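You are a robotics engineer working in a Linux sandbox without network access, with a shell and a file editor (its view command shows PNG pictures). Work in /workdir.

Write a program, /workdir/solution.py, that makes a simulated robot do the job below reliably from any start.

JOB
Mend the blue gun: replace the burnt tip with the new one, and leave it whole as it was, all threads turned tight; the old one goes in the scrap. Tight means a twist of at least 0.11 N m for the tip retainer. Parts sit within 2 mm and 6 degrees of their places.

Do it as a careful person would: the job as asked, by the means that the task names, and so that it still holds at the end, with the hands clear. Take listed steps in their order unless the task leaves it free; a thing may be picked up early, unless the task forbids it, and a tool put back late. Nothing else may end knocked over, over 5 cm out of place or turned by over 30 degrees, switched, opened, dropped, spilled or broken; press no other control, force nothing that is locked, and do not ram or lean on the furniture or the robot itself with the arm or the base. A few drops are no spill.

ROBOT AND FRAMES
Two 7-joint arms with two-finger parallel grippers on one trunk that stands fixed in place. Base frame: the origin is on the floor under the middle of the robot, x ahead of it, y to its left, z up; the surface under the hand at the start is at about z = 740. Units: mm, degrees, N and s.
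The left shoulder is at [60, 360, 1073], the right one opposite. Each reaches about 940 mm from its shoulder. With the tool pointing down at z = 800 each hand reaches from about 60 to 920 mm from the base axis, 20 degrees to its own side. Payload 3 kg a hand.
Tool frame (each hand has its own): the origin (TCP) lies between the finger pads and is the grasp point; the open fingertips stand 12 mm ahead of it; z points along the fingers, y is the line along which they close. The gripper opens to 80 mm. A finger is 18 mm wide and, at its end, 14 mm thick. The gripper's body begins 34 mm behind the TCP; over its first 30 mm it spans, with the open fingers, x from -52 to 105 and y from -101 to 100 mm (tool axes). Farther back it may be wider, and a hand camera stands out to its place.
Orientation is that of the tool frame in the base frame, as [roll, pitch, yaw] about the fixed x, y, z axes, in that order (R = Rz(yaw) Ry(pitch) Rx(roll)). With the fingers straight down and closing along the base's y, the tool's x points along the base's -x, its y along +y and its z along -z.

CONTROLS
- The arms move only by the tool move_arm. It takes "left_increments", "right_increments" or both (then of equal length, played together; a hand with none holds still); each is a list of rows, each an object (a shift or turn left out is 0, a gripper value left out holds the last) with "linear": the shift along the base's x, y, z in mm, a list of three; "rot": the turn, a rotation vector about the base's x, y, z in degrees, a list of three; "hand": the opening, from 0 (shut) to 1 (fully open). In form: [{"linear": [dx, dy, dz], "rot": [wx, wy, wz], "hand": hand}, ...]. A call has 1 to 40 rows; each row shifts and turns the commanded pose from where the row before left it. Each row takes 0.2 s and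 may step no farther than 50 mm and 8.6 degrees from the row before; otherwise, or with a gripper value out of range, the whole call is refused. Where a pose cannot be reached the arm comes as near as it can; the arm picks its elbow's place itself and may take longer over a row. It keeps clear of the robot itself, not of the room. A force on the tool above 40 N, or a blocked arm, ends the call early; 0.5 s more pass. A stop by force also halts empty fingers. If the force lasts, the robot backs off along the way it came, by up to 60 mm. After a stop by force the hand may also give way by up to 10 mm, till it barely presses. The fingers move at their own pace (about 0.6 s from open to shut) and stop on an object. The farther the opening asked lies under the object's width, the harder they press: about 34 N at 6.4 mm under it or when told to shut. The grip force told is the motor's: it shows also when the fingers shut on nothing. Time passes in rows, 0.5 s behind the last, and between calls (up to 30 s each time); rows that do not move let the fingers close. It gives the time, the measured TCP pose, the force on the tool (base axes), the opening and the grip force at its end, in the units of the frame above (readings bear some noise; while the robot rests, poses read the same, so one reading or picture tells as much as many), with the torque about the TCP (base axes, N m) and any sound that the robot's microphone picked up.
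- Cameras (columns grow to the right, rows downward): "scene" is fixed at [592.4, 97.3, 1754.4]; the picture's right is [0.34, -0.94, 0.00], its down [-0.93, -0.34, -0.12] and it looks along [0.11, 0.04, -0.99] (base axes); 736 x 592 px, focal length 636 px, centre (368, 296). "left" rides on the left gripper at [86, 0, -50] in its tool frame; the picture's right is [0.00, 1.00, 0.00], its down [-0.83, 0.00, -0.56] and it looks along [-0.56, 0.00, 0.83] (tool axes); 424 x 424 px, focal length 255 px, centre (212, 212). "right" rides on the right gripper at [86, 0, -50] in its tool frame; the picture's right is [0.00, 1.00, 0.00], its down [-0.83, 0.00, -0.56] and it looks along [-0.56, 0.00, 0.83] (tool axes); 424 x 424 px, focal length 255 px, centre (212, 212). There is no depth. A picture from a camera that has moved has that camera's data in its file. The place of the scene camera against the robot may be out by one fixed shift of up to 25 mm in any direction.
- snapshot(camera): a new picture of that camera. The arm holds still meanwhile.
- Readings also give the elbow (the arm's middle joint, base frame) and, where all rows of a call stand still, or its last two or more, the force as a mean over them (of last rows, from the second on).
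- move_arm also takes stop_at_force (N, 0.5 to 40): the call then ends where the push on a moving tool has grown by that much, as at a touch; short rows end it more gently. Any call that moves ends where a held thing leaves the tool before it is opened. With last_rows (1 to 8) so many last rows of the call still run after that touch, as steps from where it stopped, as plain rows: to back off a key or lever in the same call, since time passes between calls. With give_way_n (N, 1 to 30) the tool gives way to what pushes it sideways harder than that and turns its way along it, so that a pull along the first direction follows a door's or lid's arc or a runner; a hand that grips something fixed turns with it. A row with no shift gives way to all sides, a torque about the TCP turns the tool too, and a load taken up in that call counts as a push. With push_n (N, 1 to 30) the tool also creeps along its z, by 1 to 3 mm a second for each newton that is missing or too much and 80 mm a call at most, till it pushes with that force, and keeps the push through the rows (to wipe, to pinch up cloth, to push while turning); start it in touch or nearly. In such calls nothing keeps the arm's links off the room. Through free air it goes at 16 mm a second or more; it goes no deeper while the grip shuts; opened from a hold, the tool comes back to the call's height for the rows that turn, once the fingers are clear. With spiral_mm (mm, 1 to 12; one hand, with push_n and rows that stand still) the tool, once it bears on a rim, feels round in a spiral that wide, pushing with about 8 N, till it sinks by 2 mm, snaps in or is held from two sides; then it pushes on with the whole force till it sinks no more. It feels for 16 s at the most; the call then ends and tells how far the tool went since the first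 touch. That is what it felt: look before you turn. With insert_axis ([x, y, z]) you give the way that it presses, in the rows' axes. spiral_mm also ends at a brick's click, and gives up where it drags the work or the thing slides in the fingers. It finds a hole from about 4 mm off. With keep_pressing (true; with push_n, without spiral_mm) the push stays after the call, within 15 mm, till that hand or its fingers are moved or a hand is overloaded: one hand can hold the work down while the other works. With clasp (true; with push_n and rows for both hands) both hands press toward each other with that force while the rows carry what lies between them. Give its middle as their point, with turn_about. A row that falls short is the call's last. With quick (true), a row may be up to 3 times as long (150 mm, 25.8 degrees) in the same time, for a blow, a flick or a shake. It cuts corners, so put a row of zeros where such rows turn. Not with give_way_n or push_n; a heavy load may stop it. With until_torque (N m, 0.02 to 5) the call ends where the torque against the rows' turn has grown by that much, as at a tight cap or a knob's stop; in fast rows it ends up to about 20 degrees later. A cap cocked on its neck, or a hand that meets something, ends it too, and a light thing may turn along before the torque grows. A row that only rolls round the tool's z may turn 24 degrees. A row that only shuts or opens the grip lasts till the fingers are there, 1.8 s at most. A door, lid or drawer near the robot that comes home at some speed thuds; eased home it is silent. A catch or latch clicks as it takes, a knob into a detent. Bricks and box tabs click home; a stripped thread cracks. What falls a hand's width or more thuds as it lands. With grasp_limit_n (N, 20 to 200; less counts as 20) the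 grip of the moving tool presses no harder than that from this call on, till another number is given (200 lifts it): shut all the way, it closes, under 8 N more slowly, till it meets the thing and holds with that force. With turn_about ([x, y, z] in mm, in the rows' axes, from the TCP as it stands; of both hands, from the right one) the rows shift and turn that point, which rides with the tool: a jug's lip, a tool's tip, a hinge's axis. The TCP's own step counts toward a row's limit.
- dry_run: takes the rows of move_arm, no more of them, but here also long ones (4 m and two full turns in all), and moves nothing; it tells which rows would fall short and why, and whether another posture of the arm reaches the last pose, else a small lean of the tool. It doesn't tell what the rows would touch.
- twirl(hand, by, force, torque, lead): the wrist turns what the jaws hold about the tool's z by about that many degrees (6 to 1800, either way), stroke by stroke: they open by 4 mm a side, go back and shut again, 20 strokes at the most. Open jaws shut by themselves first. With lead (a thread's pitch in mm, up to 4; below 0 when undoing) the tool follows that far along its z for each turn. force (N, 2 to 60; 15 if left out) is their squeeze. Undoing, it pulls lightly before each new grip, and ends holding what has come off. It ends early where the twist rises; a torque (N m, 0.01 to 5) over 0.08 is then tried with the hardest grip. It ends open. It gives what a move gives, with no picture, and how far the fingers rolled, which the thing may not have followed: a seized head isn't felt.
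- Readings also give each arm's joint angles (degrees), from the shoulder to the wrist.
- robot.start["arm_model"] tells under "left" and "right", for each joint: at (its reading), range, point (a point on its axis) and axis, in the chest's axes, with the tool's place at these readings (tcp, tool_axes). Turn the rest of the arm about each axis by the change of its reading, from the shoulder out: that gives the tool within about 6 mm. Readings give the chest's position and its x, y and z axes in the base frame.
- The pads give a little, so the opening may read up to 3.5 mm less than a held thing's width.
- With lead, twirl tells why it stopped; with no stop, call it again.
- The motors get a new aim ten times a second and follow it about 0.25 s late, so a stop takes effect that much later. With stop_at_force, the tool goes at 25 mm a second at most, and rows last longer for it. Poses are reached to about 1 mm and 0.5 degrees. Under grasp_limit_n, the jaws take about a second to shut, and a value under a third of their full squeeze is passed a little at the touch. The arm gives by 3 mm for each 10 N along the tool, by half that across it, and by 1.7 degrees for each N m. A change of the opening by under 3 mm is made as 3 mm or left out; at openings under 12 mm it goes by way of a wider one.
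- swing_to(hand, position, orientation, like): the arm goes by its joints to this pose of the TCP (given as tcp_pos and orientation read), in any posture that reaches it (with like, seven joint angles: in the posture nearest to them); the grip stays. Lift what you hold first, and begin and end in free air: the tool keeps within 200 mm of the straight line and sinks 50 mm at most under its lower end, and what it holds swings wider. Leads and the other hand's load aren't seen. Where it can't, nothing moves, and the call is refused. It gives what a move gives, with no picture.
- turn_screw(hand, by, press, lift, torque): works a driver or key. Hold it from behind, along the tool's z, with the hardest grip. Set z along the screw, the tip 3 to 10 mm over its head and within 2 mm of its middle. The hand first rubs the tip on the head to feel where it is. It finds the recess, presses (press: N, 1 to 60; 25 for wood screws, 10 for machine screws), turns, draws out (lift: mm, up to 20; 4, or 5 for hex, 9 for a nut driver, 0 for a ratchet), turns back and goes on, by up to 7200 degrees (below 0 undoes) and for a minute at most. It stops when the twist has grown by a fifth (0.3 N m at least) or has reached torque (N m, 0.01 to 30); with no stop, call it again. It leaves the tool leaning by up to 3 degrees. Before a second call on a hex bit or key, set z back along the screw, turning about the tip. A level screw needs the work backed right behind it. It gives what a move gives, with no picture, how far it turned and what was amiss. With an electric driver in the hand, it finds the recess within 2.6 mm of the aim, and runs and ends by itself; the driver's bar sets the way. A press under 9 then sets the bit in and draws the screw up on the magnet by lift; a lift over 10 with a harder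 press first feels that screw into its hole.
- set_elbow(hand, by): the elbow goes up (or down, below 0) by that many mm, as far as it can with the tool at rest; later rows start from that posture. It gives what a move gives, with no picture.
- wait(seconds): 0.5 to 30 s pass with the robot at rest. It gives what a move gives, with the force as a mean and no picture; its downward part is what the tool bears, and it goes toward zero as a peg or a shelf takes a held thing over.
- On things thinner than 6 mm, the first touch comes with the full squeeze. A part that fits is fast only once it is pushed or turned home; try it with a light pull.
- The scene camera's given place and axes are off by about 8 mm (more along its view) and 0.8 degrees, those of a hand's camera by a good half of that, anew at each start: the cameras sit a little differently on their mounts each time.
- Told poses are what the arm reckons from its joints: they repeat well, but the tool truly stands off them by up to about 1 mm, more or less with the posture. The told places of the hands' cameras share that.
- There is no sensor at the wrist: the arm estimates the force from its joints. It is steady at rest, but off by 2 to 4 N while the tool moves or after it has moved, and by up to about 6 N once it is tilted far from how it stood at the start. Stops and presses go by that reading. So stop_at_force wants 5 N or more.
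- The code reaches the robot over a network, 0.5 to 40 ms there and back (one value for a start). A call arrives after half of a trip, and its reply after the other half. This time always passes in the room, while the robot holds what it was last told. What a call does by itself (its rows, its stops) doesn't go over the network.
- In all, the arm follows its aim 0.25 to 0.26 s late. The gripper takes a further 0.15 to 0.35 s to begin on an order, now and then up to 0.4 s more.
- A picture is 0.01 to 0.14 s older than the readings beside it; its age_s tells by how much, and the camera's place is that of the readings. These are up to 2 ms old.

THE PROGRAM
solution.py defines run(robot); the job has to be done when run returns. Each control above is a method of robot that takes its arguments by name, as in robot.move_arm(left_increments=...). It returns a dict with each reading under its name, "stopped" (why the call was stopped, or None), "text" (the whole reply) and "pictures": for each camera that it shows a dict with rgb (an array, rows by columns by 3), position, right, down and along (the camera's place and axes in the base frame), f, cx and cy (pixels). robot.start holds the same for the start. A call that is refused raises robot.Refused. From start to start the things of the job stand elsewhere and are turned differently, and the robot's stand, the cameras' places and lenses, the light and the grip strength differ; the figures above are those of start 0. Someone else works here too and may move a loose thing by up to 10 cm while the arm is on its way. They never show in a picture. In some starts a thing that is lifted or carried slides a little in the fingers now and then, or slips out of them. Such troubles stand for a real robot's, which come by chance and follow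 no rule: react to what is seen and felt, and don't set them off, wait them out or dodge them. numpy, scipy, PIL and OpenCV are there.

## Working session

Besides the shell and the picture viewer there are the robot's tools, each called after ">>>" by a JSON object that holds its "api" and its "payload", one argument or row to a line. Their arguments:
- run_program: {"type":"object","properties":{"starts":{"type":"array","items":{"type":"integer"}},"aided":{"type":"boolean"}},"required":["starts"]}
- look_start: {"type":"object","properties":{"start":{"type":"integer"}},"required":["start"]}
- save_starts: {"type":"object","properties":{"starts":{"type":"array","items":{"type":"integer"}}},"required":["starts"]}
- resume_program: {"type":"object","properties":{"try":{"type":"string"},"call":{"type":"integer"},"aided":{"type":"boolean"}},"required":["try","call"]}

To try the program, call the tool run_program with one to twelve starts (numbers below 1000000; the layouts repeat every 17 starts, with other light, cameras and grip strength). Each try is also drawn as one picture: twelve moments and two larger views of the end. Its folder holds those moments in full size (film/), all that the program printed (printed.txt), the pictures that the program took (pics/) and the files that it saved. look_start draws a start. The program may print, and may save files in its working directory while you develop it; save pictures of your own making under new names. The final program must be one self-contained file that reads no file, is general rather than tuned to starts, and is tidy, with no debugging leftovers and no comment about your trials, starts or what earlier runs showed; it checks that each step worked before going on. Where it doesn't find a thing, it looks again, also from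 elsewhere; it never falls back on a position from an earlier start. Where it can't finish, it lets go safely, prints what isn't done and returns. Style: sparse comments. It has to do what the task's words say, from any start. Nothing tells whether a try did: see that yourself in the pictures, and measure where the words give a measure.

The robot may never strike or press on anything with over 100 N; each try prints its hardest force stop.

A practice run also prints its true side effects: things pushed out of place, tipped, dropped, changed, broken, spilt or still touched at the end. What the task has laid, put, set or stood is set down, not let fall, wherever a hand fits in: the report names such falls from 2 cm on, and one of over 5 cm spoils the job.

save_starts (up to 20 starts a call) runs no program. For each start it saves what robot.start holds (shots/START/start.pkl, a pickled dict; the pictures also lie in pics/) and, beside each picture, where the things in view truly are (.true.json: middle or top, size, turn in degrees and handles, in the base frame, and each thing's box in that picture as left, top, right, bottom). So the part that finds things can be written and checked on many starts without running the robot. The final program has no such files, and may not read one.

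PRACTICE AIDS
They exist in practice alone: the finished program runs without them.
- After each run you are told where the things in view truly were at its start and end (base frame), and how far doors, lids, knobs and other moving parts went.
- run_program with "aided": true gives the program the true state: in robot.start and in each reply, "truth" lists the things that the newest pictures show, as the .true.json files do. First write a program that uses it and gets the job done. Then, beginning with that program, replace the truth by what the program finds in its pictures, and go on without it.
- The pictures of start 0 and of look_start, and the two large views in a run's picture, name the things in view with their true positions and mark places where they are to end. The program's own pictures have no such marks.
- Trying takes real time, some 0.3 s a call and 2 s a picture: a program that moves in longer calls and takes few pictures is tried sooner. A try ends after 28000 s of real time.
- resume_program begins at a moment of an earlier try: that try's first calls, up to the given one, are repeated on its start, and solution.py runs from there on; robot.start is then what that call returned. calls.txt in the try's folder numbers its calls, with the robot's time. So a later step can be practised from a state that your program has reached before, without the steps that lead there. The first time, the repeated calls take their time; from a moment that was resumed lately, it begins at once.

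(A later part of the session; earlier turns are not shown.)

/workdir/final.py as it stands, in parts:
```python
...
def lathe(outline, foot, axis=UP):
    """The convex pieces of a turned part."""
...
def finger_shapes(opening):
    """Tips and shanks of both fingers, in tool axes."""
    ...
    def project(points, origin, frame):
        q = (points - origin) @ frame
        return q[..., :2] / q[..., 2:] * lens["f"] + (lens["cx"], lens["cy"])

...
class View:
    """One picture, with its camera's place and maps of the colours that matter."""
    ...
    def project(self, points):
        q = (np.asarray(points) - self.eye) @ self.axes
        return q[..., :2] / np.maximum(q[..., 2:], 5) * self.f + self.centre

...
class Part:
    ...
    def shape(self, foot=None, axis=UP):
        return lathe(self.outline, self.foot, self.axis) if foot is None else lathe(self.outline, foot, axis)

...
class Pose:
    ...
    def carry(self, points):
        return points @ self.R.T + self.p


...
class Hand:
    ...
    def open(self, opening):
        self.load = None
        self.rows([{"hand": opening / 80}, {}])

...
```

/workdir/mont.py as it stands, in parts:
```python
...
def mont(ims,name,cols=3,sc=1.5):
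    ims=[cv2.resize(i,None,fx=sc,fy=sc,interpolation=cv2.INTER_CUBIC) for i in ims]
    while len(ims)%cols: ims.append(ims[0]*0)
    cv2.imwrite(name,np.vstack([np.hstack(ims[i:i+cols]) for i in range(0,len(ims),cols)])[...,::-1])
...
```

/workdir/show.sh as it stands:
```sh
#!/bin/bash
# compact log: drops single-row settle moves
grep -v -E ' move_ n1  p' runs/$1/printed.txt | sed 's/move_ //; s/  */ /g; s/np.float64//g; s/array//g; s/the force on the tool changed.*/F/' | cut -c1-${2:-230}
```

```bash
cd /workdir && ./show.sh 012_start3 | grep -v locate | head -110
```

```text
 PIC 0 survey
 PIC 1 survey
#1 1.7 R survey n3 p[ 601.7 -221.1 1040.2] yaw-0.0 lean[0.1 0.1] f[ 0.3 -0.5 -0.5] w80.0 J7 14
 PIC 2 survey | new tip (640.0, 70.0, 761.0) tilt 0 yaw -18.0 | gas nozzle (730.0, -10.0, 856.0) tilt 0 yaw -90.0 | scrap (833.0, -112.0, 744.0) tilt None yaw -102.0 | tip holder (652.0, -111.0, 747.0) tilt 0 yaw -94.0
#4 4.2 L survey n4 p[ 601.2 119.4 1039.5] yaw0.1 lean[0.2 0. ] f[ 1.9 0.3 -0.4] w80.0 J7 25
 PIC 3 survey | burnt tip (730.0, -10.0, 869.0) tilt 0 yaw -90.0
 >> find ('new tip', ([640.7, 69.9, 740. ]))
 >> survey (([731.6, -11.3, 818. ]), 91, ([ 833.8, -112.9, 78.3]), ([640.7, 69.9, 740. ]), 'right')
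#7 8.2 L measure_gun/retire n10 p[ 440.2 490.1 1082. ] yaw-0.1 lean[-0.2 -0.1] f[ 1.4 -2.2 0.3] w80.0 J7 -14
#8 11.1 R measure_gun n11 p[731.4 -10.2 935.9] yaw80.1 lean[0. 0.2] f[ 0.8 -1.4 -0.8] w80.0 J7 -48
 PIC 4 measure_gun
#11 15.2 R measure_gun n11 p[731.5 -11.2 933.8] yaw0.0 lean[-0.2 -0. ] f[ 0.4 -1.7 -1.3] w80.0 J7 28
 PIC 5 measure_gun
 >> measure_gun ([730.48, -10.1, 818.0], (-0.35))
#19 23.2 R take_off/lower_round n9 {'stop_at_force': 9} p[730.8 -9.8 865.8] yaw0.1 lean[ 0. -0.1] f[ 1.1 0. -0.7] w52.0 J7 28
#24 28.2 R take/take_off n3 p[731. -10.4 866.2] yaw0.1 lean[-0.1 -0.1] f[ 1.1 -1.9 -0.5] w32.0 J7 28
#25 31.2 R take/take_off n12 p[730.8 -10.3 890.2] yaw0.1 lean[-0.1 -0.1] f[ 1.7 -2.9 -1.5] w32.0 J7 28 heard: pop
#26 34.5 R take/take_off n14 {'stop_at_force': 15} p[730.9 -10.4 945.3] yaw0.1 lean[-0.1 -0.1] f[ 1.1 -0.2 -3. ] w32.0 J7 28
 >> free_spot [ 606.5 -222.1 740. ]
#28 37.2 R park n6 p[ 606.2 -222.2 960.3] yaw0.2 lean[ 0. -0.2] f[ 1.4 -2. -1.8] w32.0 J7 14
 PIC 6 park/check_hold | tip retainer (730.0, -10.0, 856.0) tilt 0 yaw -90.0 | gas nozzle (606.0, -222.0, 950.0) tilt 0 yaw -90.0
 >> check_hold ('nozzle', (52.8))
#30 39.1 R park n6 p[ 606. -221.8 806.7] yaw-0.4 lean[ 0.2 -0.2] f[ 1.4 -0.9 -2.6] w32.0 J7 13
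#34 44.5 R park n13 {'stop_at_force': 6} p[ 607.1 -222.4 788.5] yaw0.2 lean[-0.3 0.1] f[ 2.1 -1.3 -0.9] w32.0 J7 13
#35 45.8 R park n2 p[ 607.1 -222.4 788.5] yaw-0.3 lean[-0.3 0.1] f[ 1.7 -0.5 1.4] w52.0 J7 14
#36 47.0 R park n3 p[ 606.7 -222.5 838.5] yaw-0.3 lean[-0.3 0.1] f[ 1.1 -2.8 -1.5] w52.0 J7 14
#37 48.1 R take/take_off n3 p[ 606. -222.5 920.1] yaw-0.3 lean[-0.3 0.2] f[ 1.6 -1.5 -1.2] w52.0 J7 14
#38 50.1 R take/take_off n6 p[730.7 -10.1 929.4] yaw0.0 lean[0. 0.1] f[ 0. -0.8 0.3] w40.8 J7 28
#43 55.7 R take_off/lower_round n10 {'stop_at_force': 9} p[729.9 -10.3 863.7] yaw0.0 lean[0. 0.1] f[ 1.4 -1.1 -0.9] w40.8 J7 28
#48 60.5 R take/take_off n3 p[730.7 -10.2 863.1] yaw-0.0 lean[-0.3 -0.2] f[-0.6 -4.5 -0.9] w20.8 J7 28
#49 126.7 R take_off/unscrew twirl n0 {'by': -1400, 'force': 34, 'lead': -1.0, 'torque': 0.8} p[730.1 -10.2 864.9] yaw230.3 lean[0.4 0.2] f[ 1.9 -1.8 0.1] w32.8 J7 -188 fingers rolled: -950.0 strokes: 6
#50 144.1 R take_off/unscrew twirl n0 {'by': -1400, 'force': 34, 'lead': -1.0, 'torque': 0.8} p[730.2 -10.5 870.2] yaw230.2 lean[0.2 0.1] f[ 0.9 -1.1 -0.9] w20.8 J7 -188 fingers rolled: -180.0 strokes: 2 stopped: it has come off i
#51 146.8 R take/take_off n11 {'stop_at_force': 15} p[730.5 -10. 913.7] yaw230.2 lean[0.3 0.2] f[ 0.5 -0.8 -2.3] w20.8 J7 -189
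 >> free_spot [598.5 -10.1 740. ]
#53 154.4 R park n31 p[597.4 -10.4 927. ] yaw0.2 lean[ 0.1 -0.1] f[ 2. -2.2 -0.8] w20.8 J7 34
 PIC 7 park/check_hold | tip retainer (597.0, -10.0, 921.0) tilt 0 yaw 83.0 | gas nozzle (606.0, -222.0, 778.0) tilt 0 yaw -90.0
 >> check_hold ('retainer', (16.1))
#55 156.2 R park n6 p[598.7 -10.5 771.6] yaw-0.2 lean[ 0.1 -0. ] f[ 0.2 -0.7 0.1] w20.8 J7 35
#59 161.9 R park n13 {'stop_at_force': 6} p[599. -9.8 755.6] yaw-0.2 lean[ 0.3 -0.1] f[ 1.4 -1.3 -1. ] w20.8 J7 35 stopped in row 13 (right hand): F
#60 163.2 R park n2 p[599.1 -9.8 755.6] yaw-0.2 lean[ 0.3 -0.1] f[ 1.6 -1.3 -1. ] w40.8 J7 35
#61 164.4 R park n3 p[598.1 -10.6 804.9] yaw-0.2 lean[ 0.3 -0.1] f[ 1.4 -1.8 -1. ] w40.8 J7 35
#62 165.8 R take/take_off n4 p[598.6 -10.1 921.5] yaw-0.2 lean[ 0.3 -0.2] f[ 0.6 -1.9 -1.6] w40.8 J7 35
#63 167.1 R take/take_off n4 p[731.4 -10.3 929.9] yaw-0.1 lean[-0.2 0.2] f[ 0.9 -0.7 -1.9] w28.8 J7 29
#68 172.2 R take_off/lower_round n6 {'stop_at_force': 9} p[730. -9.9 883.2] yaw-0.1 lean[-0.2 0. ] f[ 0.6 -2.4 0.8] w28.8 J7 29
#73 176.8 R take/take_off n3 p[729.8 -10.1 882.8] yaw-0.2 lean[-0.1 0. ] f[ 0.9 -1.5 -0.5] w8.8 J7 29
#74 178.1 R take/take_off n4 {'stop_at_force': 15} p[730. -10.2 897.9] yaw-0.2 lean[-0.1 0. ] f[ 0.2 -1.3 -1.7] w8.8 J7 29
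#75 179.1 R scrap n2 p[730.2 -10.3 944.3] yaw-0.2 lean[-0.1 0. ] f[ 0.8 -1.1 -0.7] w8.8 J7 29
#76 180.5 R scrap n4 p[ 830.9 -113.6 943.9] yaw17.5 lean[ 1.5 -4.7] f[ 0.9 -2.1 -1.3] w8.8 J7 1
 PIC 8 scrap/check_hold | burnt tip (832.0, -114.0, 917.0) tilt 5 yaw -72.0
 >> check_hold ('burnt tip', 35)
#79 183.1 R scrap n5 p[ 829.7 -113.7 796.1] yaw17.6 lean[ 1.5 -4.8] f[-0.2 -1.1 -0.4] w8.8 J7 2
#80 185.4 R scrap n9 {'stop_at_force': 6} p[ 829. -114.6 778.9] yaw17.6 lean[ 1.5 -4.7] f[ 0.6 -1. -1.1] w8.8 J7 2
#81 186.8 R scrap n2 p[ 829. -114.6 778.9] yaw17.6 lean[ 1.5 -4.7] f[ 0.6 -1. -0.8] w20.8 J7 2
#82 188.1 R scrap n4 p[ 829.3 -115.2 859.6] yaw17.6 lean[ 1.5 -4.6] f[ 0.3 -1.5 -1.8] w20.8 J7 2
 PIC 9 scrap | burnt tip (832.0, -113.0, 766.0) tilt 2 yaw -73.0
#92 198.8 R take/pick_up n5 p[640.6 69.6 808.5] yaw0.1 lean[-0. -0.] f[ 1.5 -1. -0.7] w25.2 J7 38
 PIC 12 take/pick_up
#99 204.6 R pick_up/lower_round n7 {'stop_at_force': 9} p[641. 70.3 775.7] yaw0.1 lean[-0.1 -0. ] f[ 0.5 -0.8 0.1] w25.2 J7 38
#104 209.2 R take/pick_up n3 p[641.7 69.8 774.5] yaw0.1 lean[-0. -0.] f[ 0.5 -1. -0.9] w8.8 J7 38
#105 210.9 R seat_tip/set_on n6 p[641.3 69.2 944.4] yaw0.1 lean[-0.1 -0. ] f[ 0.5 -0.5 -2.2] w8.8 J7 38
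#106 212.2 R seat_tip/set_on n4 p[730.2 -39.4 943. ] yaw-0.2 lean[0. 0.2] f[ 0.8 -0.6 -2.6] w8.8 J7 26
#107 213.3 R seat_tip/set_on n2 p[731. -39.9 913.5] yaw0.2 lean[ 0.1 -0.5] f[ 0.7 -1.8 -2.3] w8.8 J7 26
 PIC 13 set_on/check_hold | new tip (729.0, -40.0, 900.0) tilt 1 yaw -18.0
 >> check_hold ('new tip', (35.9))
#114 218.7 R seat_tip/set_on n4 {'stop_at_force': 8} p[731. -10.1 892.6] yaw0.2 lean[-0.1 0.2] f[ 1.1 0.3 -0.5] w8.8 J7 28
#115 221.2 R seat_tip/set_on n10 {'stop_at_force': 6} p[731.9 -10.1 882.5] yaw0.2 lean[-0.1 0.2] f[ 1.4 -0.7 1.4] w8.8 J7 28 stopped in row 10 (right hand): F
#116 222.6 R seat_tip/let_go_on_gun n2 p[730.8 -9.7 882.6] yaw0.2 lean[-0.1 0.2] f[ 0.9 -1.8 -1.4] w28.8 J7 28
#117 223.6 R seat_tip/let_go_on_gun n2 p[730.9 -9.8 912.6] yaw0.2 lean[-0.1 0.1] f[ 1.8 -1.3 -1.2] w28.8 J7 28
 PIC 14 confirm/height_on_gun | new tip (730.0, -10.0, 869.0) tilt 0 yaw -18.0
 >> height_on_gun ('new tip', (0.45174532372597775))
#130 237.7 R take/pick_up n9 p[600.5 -9.8 930. ] yaw-0.0 lean[-0.1 -0.2] f[-0.1 -2.2 -2.6] w36.8 J7 35
#131 239.5 R take/pick_up n6 p[600.4 -9.5 785. ] yaw-0.1 lean[-0.1 -0.1] f[ 1.1 -1.9 -0.7] w36.8 J7 36
 PIC 18 take/pick_up
#135 242.8 R pick_up/lower_round n6 {'stop_at_force': 9} p[602.5 -9.6 756.5] yaw-0.1 lean[-0.1 -0.1] f[ 0.9 -2. 0.2] w36.8 J7 36
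#137 245.2 R take/pick_up n3 p[602.4 -9.8 756.1] yaw0.4 lean[-0.1 -0.1] f[ 0.8 -2.1 -0.3] w20.8 J7 36
#138 246.9 R screw_on/set_on n6 p[601.8 -10.2 924.7] yaw0.3 lean[-0.1 -0.1] f[ 0.8 -1.2 -1.6] w20.8 J7 35
#139 248.2 R screw_on/set_on n4 p[730.9 -40.4 929.3] yaw-0.0 lean[0.1 0.2] f[ 0.4 -2.8 -1.5] w20.8 J7 27
 PIC 19 set_on/check_hold | tip retainer (727.0, -40.0, 923.0) tilt 0 yaw 80.0
 >> check_hold ('retainer', (18.9))
#146 255.7 R screw_on/set_on n15 {'stop_at_force': 8} p[731.6 -10. 876.7] yaw-0.0 lean[-0.1 -0.3] f[ 3.2 -0.5 2.5] w20.8 J7 29
#147 257.8 R screw_on/set_on n10 {'stop_at_force': 6} p[732.5 -10.6 868.3] yaw-0.1 lean[-0.1 -0.6] f[ 6.4 -1.1 -2.2] w20.4 J7 29 stopped in row 8 (right hand): F
#148 319.4 R screw_on twirl n0 {'by': 1400, 'force': 25, 'lead': 1.0, 'torque': 0.2} p[730.2 -10.4 867.6] yaw-80.9 lean[-0.3 -0.1] f[ 1.6 -1.3 -0.8] w32.4 J7 104 fingers rolled: 980.0 strokes: 6
#149 344.1 R screw_on twirl n0 {'by': 1400, 'force': 25, 'lead': 1.0, 'torque': 0.2} p[729.7 -10.2 866.7] yaw-4.4 lean[-0.5 -0.5] f[ 1.9 -1.7 -1. ] w32.8 J7 33 fingers rolled: 135.0 strokes: 3 stopped: the twist at the wrist rose 
#150 356.6 R screw_on twirl n0 {'by': 90, 'force': 25, 'lead': 1.0, 'torque': 0.2} p[729.9 -10.2 866.8] yaw-9.4 lean[-0.3 -0.6] f[ 0.5 -0.6 -0.3] w32.8 J7 38 fingers rolled: 1.0 strokes: 2 stopped: the twist at the wrist rose to t
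#151 357.9 R screw_on/let_go_on_gun n2 p[729.9 -10.2 866.8] yaw-9.4 lean[-0.3 -0.6] f[ 0.5 -0.6 -0.3] w40.8 J7 38
#152 359.1 R screw_on/let_go_on_gun n3 p[729.9 -10.3 911.3] yaw-9.4 lean[-0.3 -0.5] f[ 0.8 -1.7 -2.1] w40.8 J7 38
#154 360.8 R confirm/height_on_gun n2 p[730.9 -10.3 934.8] yaw0.2 lean[0.1 0.2] f[ 2.9 -1.5 -1. ] w40.8 J7 28
 PIC 20 confirm/height_on_gun | tip retainer (730.0, -10.0, 856.0) tilt 0 yaw 16.0
 >> height_on_gun ('retainer', None)
Trying again: the retainer is not seated.
#157 362.8 R find/lookouts n3 p[ 660.4 -10.1 1018.8] yaw0.2 lean[-0. -0.] f[2.5 0.6 0.4] w80.0 J7 31
 PIC 21 find/lookouts
#160 366.3 R find/lookouts n10 p[ 730.5 -9.7 1020.5] yaw70.0 lean[-0.1 -0.3] f[ 1.9 -0.5 -1.7] w80.0 J7 -38
 PIC 22 find/lookouts
#163 371.5 R find/lookouts n19 p[ 730.1 -9.7 1020.2] yaw-70.2 lean[-0.2 -0.3] f[ 0.7 -1.7 -1.5] w80.0 J7 95
 PIC 23 find/lookouts
#166 375.8 R lookouts/retire n14 p[ 440. -489.8 1082.5] yaw0.3 lean[-0.1 -0.1] f[ 1.1 -1.3 -1.5] w80.0 J7 -6
#167 378.1 L find/lookouts n9 p[ 640.8 209.5 1021.4] yaw-0.0 lean[0.1 0.1] f[-0.8 0.9 0.5] w80.0 J7 15
 PIC 24 find/lookouts
#170 381.9 L lookouts/retire n9 p[ 439.5 490.9 1083. ] yaw-0.0 lean[-0.1 -0.1] f[ 2.4 -2. 0.5] w80.0 J7 -14
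#171 384.0 R find/lookouts n8 p[ 640.4 -229.2 1019.9] yaw-0.1 lean[0. 0.3] f[ 0.3 -1.9 -1.5] w80.0 J7 10
 PIC 25 find/lookouts
#174 386.6 R find/lookouts n6 p[ 530.2 -10.2 1020.5] yaw-0.1 lean[0. 0.2] f[ 1.4 -3. -1.9] w80.0 J7 36
 PIC 26 find/lookouts
#177 393.0 R find/lookouts n25 p[ 757.9 -26. 1020.1] yaw180.1 lean[-0.2 -0. ] f[ 0.8 -1. -0.5] w80.0 J7 -151
 PIC 27 find/lookouts
#180 400.0 R lookouts/retire n24 p[ 438.9 -488.6 1083.4] yaw0.0 lean[0.1 0. ] f[ 2.6 -1.4 -1. ] w80.0 J7 -16
#181 401.8 L find/lookouts n6 p[ 640.8 409.9 1020.4] yaw0.0 lean[-0. 0.1] f[ 1. -0.7 0.1] w80.0 J7 -6
 PIC 28 find/lookouts
#184 405.0 L lookouts/retire n6 p[ 440. 490.5 1082.3] yaw-0.0 lean[-0.1 -0.2] f[ 0.2 -1.8 -0.4] w80.0 J7 -14
```

```bash
cd /workdir && ./show.sh 012_start8 | awk '/scrap/&&/^#/{f=1} f||/Trying/' | head -70
```

```text
#65 173.7 L scrap n2 p[729.2 88.6 944. ] yaw-0.0 lean[0.3 0.1] f[ 0.4 0.3 -0.2] w9.0 J7 22
#66 179.2 L scrap n25 p[874.7 129.4 944.2] yaw-180.8 lean[ -5.4 -19.2] f[ 0.7 -0.8 -1. ] w9.0 J7 -154
 PIC 8 scrap/check_hold | burnt tip (878.0, 126.0, 918.0) tilt 20 yaw 88.0
 >> check_hold ('burnt tip', (35.9))
#69 181.9 L scrap n5 p[872.9 127.9 796. ] yaw-180.7 lean[ -5.4 -19.5] f[0.7 0.5 0.1] w9.0 J7 -153
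#70 184.4 L scrap n10 {'stop_at_force': 6} p[873.8 127.6 777.9] yaw-180.7 lean[ -5.4 -19.5] f[ 0.7 0.1 -0.5] w9.0 J7 -154
#71 185.8 L scrap n2 p[873.8 127.6 777.9] yaw-180.7 lean[ -5.4 -19.5] f[ 0.7 0.2 -0.2] w21.1 J7 -154
#72 187.1 L scrap n4 p[874. 127.6 859.3] yaw-180.7 lean[ -5.4 -19.5] f[ 0.8 0.1 -0.8] w21.1 J7 -153
 PIC 9 scrap | burnt tip (875.0, 121.0, 750.0) tilt 94 yaw 84.0
#74 188.4 L take/retire n3 p[873.5 127.8 927.5] yaw-180.7 lean[ -5.4 -19.5] f[-0.5 -0.3 0.1] w21.1 J7 -154
#75 193.9 L take/retire n25 p[ 440.7 490.7 1082.7] yaw0.3 lean[ 0. -0.3] f[ 1. -1.8 1.3] w80.0 J7 -23
#76 198.0 R pick_up/locate n14 p[784.3 -61.4 931.4] yaw70.1 lean[-0.1 -0.1] f[-0.2 1.4 0.2] w80.0 J7 -46
 PIC 10 pick_up/locate | tip retainer (614.0, 242.0, 749.0) tilt 0 yaw -97.0
#79 202.6 R pick_up/locate n10 p[784.9 -58.9 930.4] yaw-0.1 lean[-0. -0.1] f[-0.8 0.7 -0.7] w80.0 J7 21
 PIC 11 pick_up/locate
 >> locate ('new tip', ([787.2, -58.1, 739.9]), ([0., 0., 1.]))
#83 207.0 R take/pick_up n5 p[787.6 -58.4 808.8] yaw0.1 lean[ 0.1 -0.1] f[ 2. -0.6 -0.3] w25.1 J7 21
 PIC 12 take/pick_up
#92 214.0 R pick_up/lower_round n7 {'stop_at_force': 9} p[788.3 -58. 776.1] yaw-0.5 lean[-0. -0.1] f[0.7 0.2 0.1] w25.1 J7 21
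#94 216.2 R take/pick_up n3 p[788.3 -58. 774.8] yaw0.1 lean[ 0. -0.1] f[0.5 1.6 0.1] w9.0 J7 21
 >> free_spot [610.3 -62.9 740. ]
#95 217.9 R park n6 p[788.3 -58.4 943.7] yaw0.1 lean[ 0. -0.1] f[ 1.8 0.7 -0.4] w9.0 J7 21
#96 219.5 R park n5 p[609.1 -62.2 947.5] yaw0.1 lean[ 0. -0.2] f[ 1.3 0.3 -1.2] w9.0 J7 27
 PIC 13 park/check_hold | new tip (608.0, -62.0, 934.0) tilt 0 yaw -114.0
 >> check_hold ('new tip', (36.7))
#98 221.3 R park n6 p[611.4 -62.7 790.6] yaw-0.0 lean[-0. 0.2] f[0.4 0.4 1.8] w9.0 J7 25
#102 226.6 R park n13 {'stop_at_force': 6} p[610.4 -63. 775. ] yaw0.0 lean[ 0.3 -0.4] f[1. 0.6 0.1] w9.0 J7 25 stopped in row 13 (right hand): F
#103 228.1 R park n2 p[610.4 -62.9 775. ] yaw0.0 lean[ 0.3 -0.4] f[0.7 0.7 0.4] w29.1 J7 25
#104 229.2 R park n3 p[610.5 -63.5 824.9] yaw0.0 lean[ 0.3 -0.4] f[ 0.8 0. -0.8] w29.1 J7 26
#105 230.5 R take/retire n4 p[610.4 -63.5 920.7] yaw0.0 lean[ 0.3 -0.4] f[ 0.4 1.3 -0.3] w29.1 J7 26
#106 234.2 R take/retire n12 p[ 441.2 -488.5 1082.3] yaw0.2 lean[-0. 0.2] f[-1.2 1.9 0.9] w79.4 J7 -7
#107 237.7 L pick_up/locate n15 p[610.8 -63.6 929.5] yaw-70.1 lean[ 0.2 -0. ] f[ 0.9 -0.6 -0.5] w80.0 J7 -19
 PIC 14 pick_up/locate | new tip (610.0, -63.0, 761.0) tilt 0 yaw -114.0
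#110 241.1 L pick_up/locate n10 p[611.3 -64.1 930. ] yaw0.1 lean[-0.2 -0. ] f[-0.5 -0.7 1.2] w80.0 J7 46
 PIC 15 pick_up/locate
 >> locate ('new tip', ([610.2, -63.2, 740. ]), ([0., 0., 1.]))
#114 244.9 L take/pick_up n5 p[609.7 -63. 809.2] yaw-0.1 lean[-0.2 0.2] f[ 0. 0. -0.3] w24.8 J7 48
 PIC 16 take/pick_up
#123 252.0 L pick_up/lower_round n7 {'stop_at_force': 9} p[611. -62.6 775.3] yaw0.3 lean[-0.2 0.2] f[0.6 0. 0.8] w24.8 J7 49
#128 256.4 L take/pick_up n3 p[611.2 -62.8 775.1] yaw-0.0 lean[-0.4 -0.1] f[ 0. -0.7 0.7] w9.0 J7 48
#129 258.1 L seat_tip/set_on n6 p[610.5 -62.6 943.5] yaw0.0 lean[-0.4 -0. ] f[ 0.6 -1.8 -0.8] w8.4 J7 45
#130 259.8 L seat_tip/set_on n6 p[731.3 118.8 944.8] yaw-0.1 lean[-0. -0.1] f[ 0.5 -1.8 0.4] w8.4 J7 26
#131 260.7 L seat_tip/set_on n2 p[729.8 119.4 912.2] yaw0.0 lean[ 0.1 -0.1] f[-0.2 0.6 0.7] w8.4 J7 27
 PIC 17 set_on/check_hold | new tip (728.0, 120.0, 890.0) tilt 2 yaw -114.0
 >> check_hold ('new tip', (45.3))
#138 267.2 L seat_tip/set_on n4 {'stop_at_force': 8} p[730.2 89.6 901.9] yaw0.4 lean[0.1 0.1] f[0.7 1.1 1.1] w8.4 J7 30
#139 268.6 L seat_tip/set_on n10 {'stop_at_force': 6} p[730.3 89.5 900.8] yaw0.4 lean[0.1 0.1] f[0.9 0.4 0.9] w8.7 J7 30 stopped in row 5 (left hand): F
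 PIC 18 set_on/check_hold | new tip (728.0, 90.0, 878.0) tilt 3 yaw -113.0
 >> check_hold ('new tip', (45.4))
#141 270.1 L seat_tip/set_on n9 {'stop_at_force': 7} p[730.7 89.4 900.7] yaw0.4 lean[0.1 0.1] f[ 0.9 -0.1 1. ] w8.7 J7 30 stopped in row 4 (left hand): F
#142 287.2 L seat_tip/set_on n2 {'push_n': 8, 'spiral_mm': 3} p[728.6 88.8 899.9] yaw1.2 lean[-0.2 -0.3] f[ 1.4 -3.2 8.9] w8.4 J7 30 the left tool went since the first touch: [-2.2, -0.7, -0.9]
 PIC 19 set_on/check_hold | new tip (726.0, 89.0, 879.0) tilt 8 yaw -107.0
 >> check_hold ('new tip', (46.3))
#144 289.0 L seat_tip/set_on n8 {'stop_at_force': 8} p[728.6 90.2 899.8] yaw0.3 lean[-0.3 -0.4] f[ 1. -1. 0.4] w8.4 J7 29 stopped in row 6 (left hand): F
#145 292.6 L seat_tip/set_on n2 {'push_n': 8, 'spiral_mm': 3} p[726.2 90. 891.7] yaw0.4 lean[ 0.4 -0.1] f[ 1.1 -0.4 0.5] w8.4 J7 30 the left tool went since the first touch: [-2.2, -0.2, -8.2] stopped in row 2 (left hand): it sank
 PIC 20 set_on/check_hold | new tip (722.0, 91.0, 871.0) tilt 14 yaw -107.0
 >> check_hold ('new tip', (48.1))
#147 294.0 L seat_tip/let_go_on_gun n2 p[726.2 90. 891.7] yaw0.4 lean[ 0.4 -0.1] f[ 1.2 -0.2 0. ] w28.5 J7 30 heard: thud
#148 294.9 L seat_tip/let_go_on_gun n2 p[725.9 90. 911.5] yaw0.4 lean[ 0.3 -0.1] f[ 1. -1.1 0.9] w28.5 J7 29
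 PIC 21 confirm/height_on_gun | new tip (653.0, 111.0, 746.0) tilt 94 yaw -180.0 | gas nozzle (619.0, 89.0, 778.0) tilt 0 yaw -89.0
 >> height_on_gun ('new tip', None)
Trying again: the new tip is not seated.
#153 298.7 L find/lookouts n3 p[ 660. 88.8 1020.2] yaw-0.1 lean[-0.1 0. ] f[ 2.1 -0.6 -0.1] w80.0 J7 29
 PIC 22 find/lookouts
 >> find ('new tip', ([650.8, 110.2, 740. ]))
#156 302.1 L pick_up/locate n10 p[651. 109.5 930.2] yaw-70.1 lean[-0.1 -0. ] f[ 0.2 -1. 1.7] w80.0 J7 -37
 PIC 23 pick_up/locate
#159 305.5 L pick_up/locate n10 p[651.2 109.6 930.1] yaw-0.1 lean[ 0.1 -0.1] f[ 0.1 -0.7 0.7] w80.0 J7 28
 PIC 24 pick_up/locate
#162 308.6 L pick_up/locate n9 p[650.3 109.2 930.3] yaw60.4 lean[-0.1 0. ] f[ 0. -0.3 1. ] w80.0 J7 85
```

```bash
cd /workdir && cat tv.py mont.py && cat > lg.py <<'EOF'
import pickle, numpy as np, cv2, sys
import importlib
import final as F
from mont import mont
np.set_printoptions(precision=2, suppress=True, linewidth=200)
def load(run):
    out=[]
    with open(f'runs/{run}/log.pkl','rb') as f:
        while True:
            try: e=pickle.load(f)
            except EOFError: break
            e['rgb']=cv2.imdecode(e['rgb'],1); out.append(e)
    return out
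def view(e, mount=None):
    m=mount or e['mount']; carry=lambda q: q@e['R'].T+e['p']
    return F.View(e, carry(m[0]), e['R']@m[1], [carry(q) for q in F.finger_shapes(e['w'])])
def truth(e,name):
    for t in e['truth'] or []:
        if t['name']==name: return t
def over(e,v,pieces,col=(0,255,0),sc=3,img=None):
    im=cv2.resize(e['rgb'],None,fx=sc,fy=sc,interpolation=cv2.INTER_CUBIC) if img is None else img
    for q in pieces:
        uv=v.project(q)*sc-0.5
        cv2.polylines(im,[cv2.convexHull(np.round(uv*16).astype(np.int32))],True,col,1,cv2.LINE_AA,4)
    return im
def crop(im,v,p,r=60,sc=3):
    u,w=(v.project(p)*sc).astype(int); r*=sc
    im=cv2.copyMakeBorder(im,r,r,r,r,cv2.BORDER_CONSTANT)
    u=np.clip(u,0,im.shape[1]-2*r); w=np.clip(w,0,im.shape[0]-2*r)
    return im[w:w+2*r,u:u+2*r]
EOF
cat > t1.py <<'EOF'
from lg import *
ims=[]
for run,idx in (('012_start0',[7,15,16,17,18,19,26,27]),('012_start3',[6,14,15,16,17,18,19,20]),('012_start2',[21,22])):
    L=load(run)
    for i in idx:
        e=L[i]; v=view(e); nm='gas nozzle' if e['load']=='nozzle' else 'tip retainer'
        t=truth(e,nm)
        if t is None: print(run,i,'none'); continue
        c=np.array(t['centre'],float); out=F.NOZZLE if nm=='gas nozzle' else F.RETAINER
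        im=over(e,v,F.lathe(out,c-[0,0,out[-1][0]/2]))
        ims.append(crop(im,v,c,50))
mont(ims,'m.png',6,1)
EOF
python3 t1.py
```

```text
import sys,pickle,time; sys.path.insert(0,'src')
import a_vision as V
from a_vision import *
from mont import mont
S=[102,103,104,105,106,107,109,110,112,114,115,117]
def told(l):
    R=l['R']; return R.T@(l['position']-l['p']), R.T@np.array([l['right'],l['down'],l['along']]).T
def mkview(l,m):
    return View(l,l['p']+l['R']@m[0],l['R']@m[1],[s@l['R'].T+l['p'] for s in finger_shapes(l['w'])])
def tr(L,name):
    for l in L:
        for t in l['truth'] or []:
            if t['name']==name: return np.array(t['centre'])
def load(s):
    L=pickle.load(open(f'runs/011_start{s}/log.pkl','rb'))
    G=tr(L,'gas nozzle');T=tr(L,'new tip')
    sh=np.array([[60,360],[60,-360]])
    g=np.linalg.norm(sh-G[:2],axis=1).argmin(); t=np.linalg.norm(sh-T[:2],axis=1).argmin()
    side=[0,1,g,g,t,t][:len(L)]
    M=[calibrate([(l,min(l['w'],80)) for l,k in zip(L,side) if k==a and l['w']>70],*told(L[a])) for a in (0,1)]
    return L,side,M,G,T
def overlay(l,v,pieces,k=3,half=70):
    im=cv2.resize(l['rgb'],None,fx=k,fy=k,interpolation=cv2.INTER_CUBIC)
    m=cv2.resize(v.draw(pieces,(0,0,*v.size)),None,fx=k,fy=k,interpolation=cv2.INTER_LINEAR)>0.5
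    cs,_=cv2.findContours(m.astype(np.uint8),cv2.RETR_LIST,cv2.CHAIN_APPROX_NONE)
    for c in cs:
        for p in c[::4,0]: im[p[1],p[0]]=(0,255,0)
    c=np.clip(v.project(np.vstack(pieces)).mean(0),half,424-half)*k
    return im[int(c[1])-half*k:int(c[1])+half*k,int(c[0])-half*k:int(c[0])+half*k]
if __name__=='__main__':
    if len(sys.argv)>1: V.PAD_SHIFT=np.array(eval(sys.argv[1]),float)
    ims=[];E=[]
    for s in S:
        L,side,M,G,T=load(s); vs=[mkview(l,M[k]) for l,k in zip(L,side)]
        out=[]
        for k in (2,3):
            x,sc=fit([vs[k]],'copper',lambda x:lathe(NOZZLE,at(x,818)),G[:2]+2); e=(L[k]['R'].T@at(x-G[:2],0))[:2]; out+=[*e,sc]
            if k==2: ims.append(overlay(L[k],vs[k],lathe(NOZZLE,at(x,818))))
        x,sc=fit(vs[2:4],'copper',lambda x:lathe(NOZZLE,x),at(G,818)+2); out+=[*(x-at(G,818))]
        for k in (4,5):
            if k>=len(L): out+=[np.nan]*3; continue
            x,sc=fit([vs[k]],'copper',lambda x:lathe(TIP,at(x,740)),T[:2]+2); e=(L[k]['R'].T@at(x-T[:2],0))[:2]; out+=[*e,sc]
            if k==5: ims.append(overlay(L[k],vs[k],lathe(TIP,at(x,740)),6,35))
        E.append(out); print(s,side[2],side[4],np.array2string(np.array(out),precision=2,suppress_small=True,max_line_width=200,floatmode='fixed',sign=' '))
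    np.set_printoptions(precision=2,suppress=True,linewidth=200); print(np.nanmean(E,0)); print(np.nanstd(E,0))
    mont(ims[:12],'pics/m.png',4,1)
import sys,pickle,cv2,numpy as np
def mont(ims,name,cols=3,sc=1.5):
    ims=[cv2.resize(i,None,fx=sc,fy=sc,interpolation=cv2.INTER_CUBIC) for i in ims]
    while len(ims)%cols: ims.append(ims[0]*0)
    cv2.imwrite(name,np.vstack([np.hstack(ims[i:i+cols]) for i in range(0,len(ims),cols)])[...,::-1])
if __name__=='__main__':
    L=pickle.load(open(sys.argv[1]+'/log.pkl','rb'))
    idx=eval(sys.argv[2]) if len(sys.argv)>2 else range(len(L))
    sc=float(sys.argv[3]) if len(sys.argv)>3 else 1.0
    cols=int(sys.argv[4]) if len(sys.argv)>4 else 4
    ims=[]
    for i in idx:
        im=L[i]['rgb'].copy(); cv2.putText(im,f"{i} {L[i].get('name') or ''}",(3,14),0,0.45,(255,255,0),1); ims.append(im)
    mont(ims,'pics/m.png',cols,sc)
012_start3 14 none
```

View /workdir/m.png

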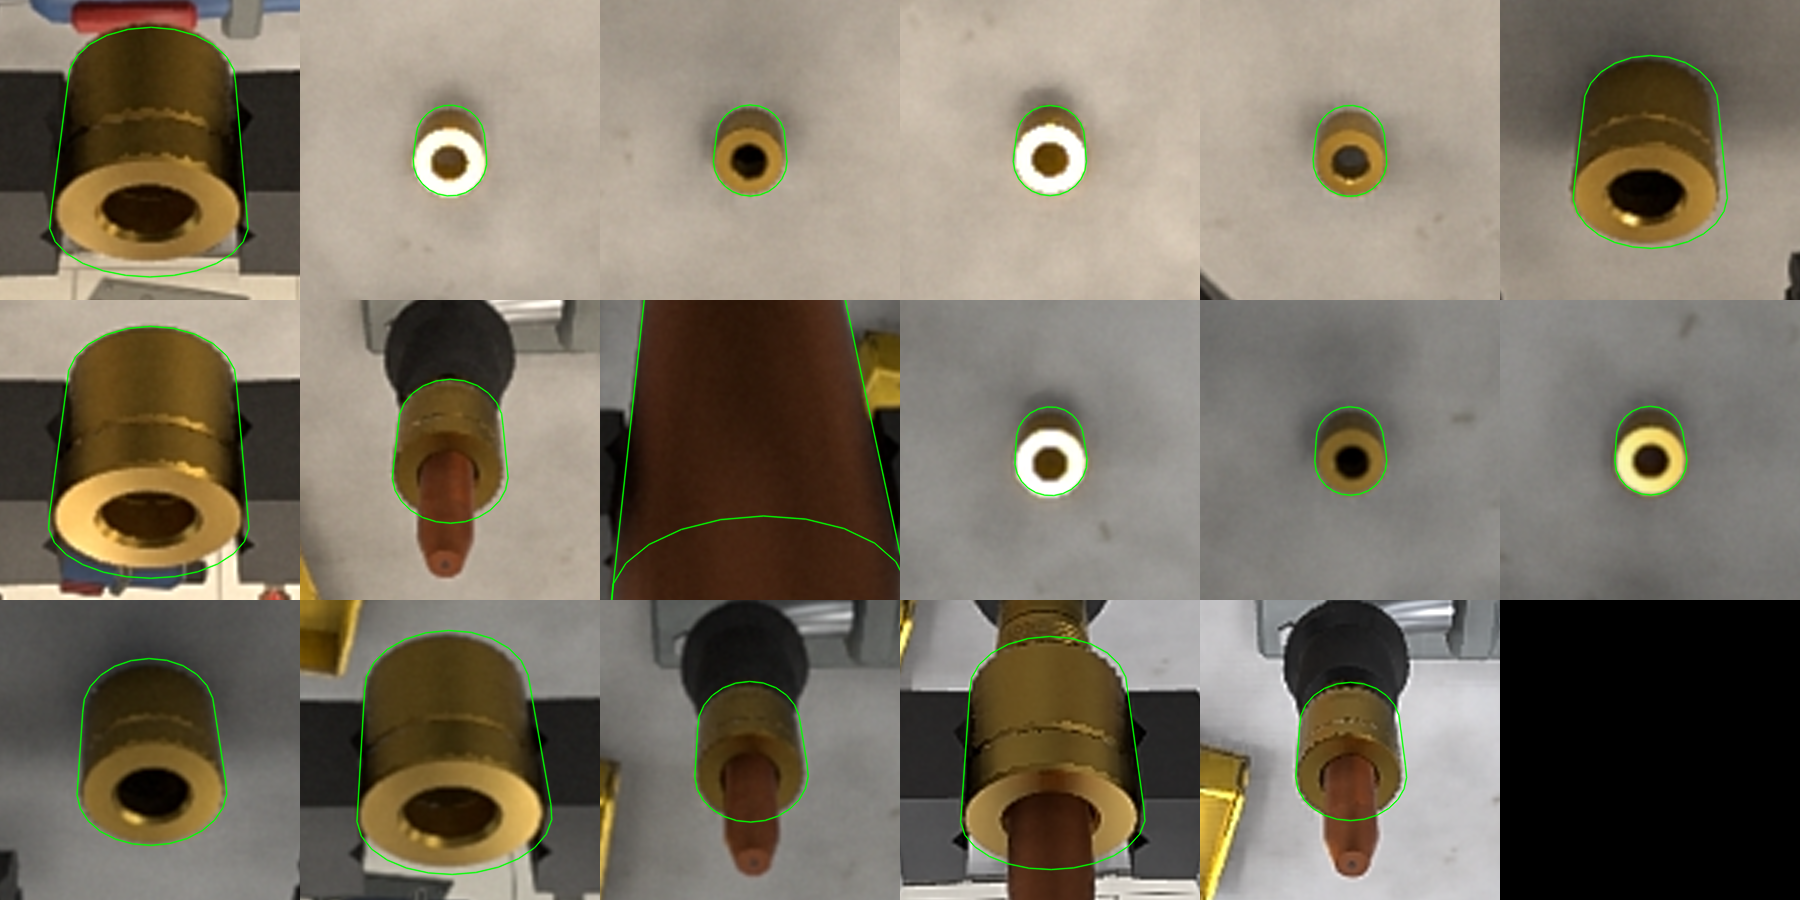

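```bash
cd /workdir && cat > t2.py <<'EOF'
from lg import *
ims=[]
for run,i,col in (('012_start3',6,'copper'),('012_start0',6,'copper'),('012_start3',13,'copper'),('012_start3',8,'burnt'),('012_start3',18,'brass'),('012_start3',20,'brass')):
    e=load(run)[i]; v=view(e)
    nm={'nozzle':'gas nozzle','retainer':'tip retainer',None:'tip retainer'}.get(e['load'],e['load']); t=truth(e,nm)
    out={'gas nozzle':F.NOZZLE,'tip retainer':F.RETAINER}.get(nm,F.TIP)
    ax=-e['R'][:,2] if e['load'] else F.UP
    c=np.array(t['centre'],float)
    ims.append(over(e,v,F.lathe(out,c-ax*out[-1][0]/2,ax),sc=1))
    ims.append(np.repeat((v.colour[col]*255).astype(np.uint8)[...,None],3,2))
mont(ims,'m.png',4,1)
EOF
python3 t2.py
```

```text
(no output)
```

View /workdir/m.png

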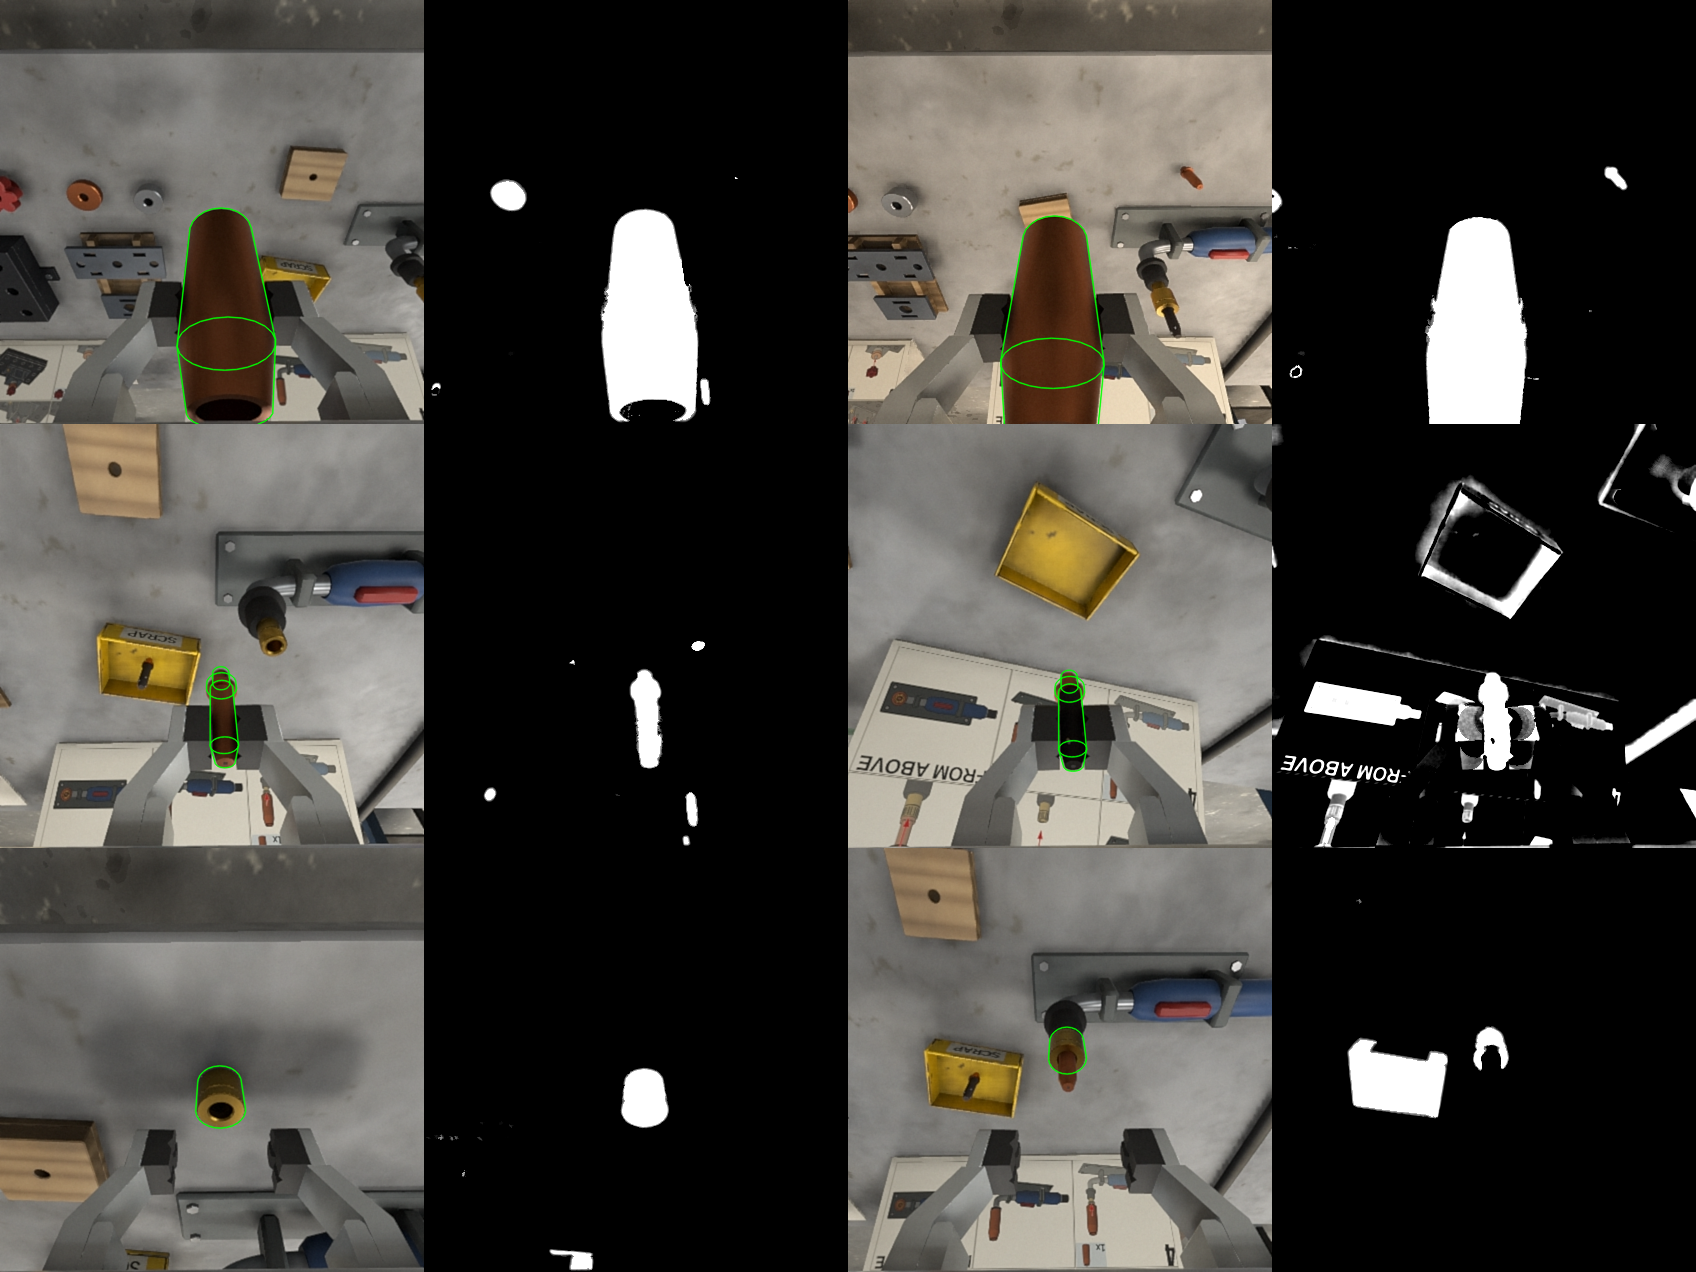

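```bash
cd /workdir && sed -n 98,104p runs/012_start0/calls.txt | cut -c1-200; cat > solution.py <<'EOF'
import numpy as np
np.set_printoptions(precision=2, suppress=True, linewidth=200)
def run(robot):
    rng=np.random.default_rng(0)
    def mv(rows,**o):
        r=robot.move_arm(left_increments=rows,**o); return np.array(r['left_tcp_pos']),r
    p,r=mv([{}]); cmd=p.copy(); print('start',p,r['left_orientation'])
    base=p.copy()
    for k in range(24):
        s=[0.3,1,3,10][k//6]
        g=base+rng.uniform(-s,s,3)*[1,1,0.5]+[0,0,5]
        p,r=mv([{'linear':(g-cmd).tolist()}]); cmd=g
        p2,r2=mv([{}]*3)
        print(s,'err',p-cmd,'after wait',p2-cmd,r2['left_orientation'])
    G=np.array([730.0,89.6,0])
    for off in [(0,0),(1,0),(1.7,0),(2.4,0),(3,0),(-1,0),(-1.7,0),(-2.4,0),(-3,0),(0,1.7),(0,2.4),(0,-1.7),(0,-2.4)]:
        g=G+[*off,896]
        p,r=mv([{'linear':((g-cmd)/2).tolist()}]*2); cmd=g
        p1,r=mv([{'linear':[0,0,-1.5]}]*12,stop_at_force=6)
        print(off,'from',p-G,'to',p1-G,r['left_wrist_force'],r['left_opening'],bool(r['stopped']))
        p2,r=mv([{'linear':[0,0,6]}]*2)
        cmd=np.array([g[0],g[1],p1[2]+12])
        print('    up',p2-cmd)
EOF
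```

```text
98 214.1 s move_arm
99 214.9 s move_arm
100 215.8 s move_arm
101 217.1 s move_arm
102 219.7 s move_arm
103 221.0 s move_arm
104 221.9 s move_arm
```

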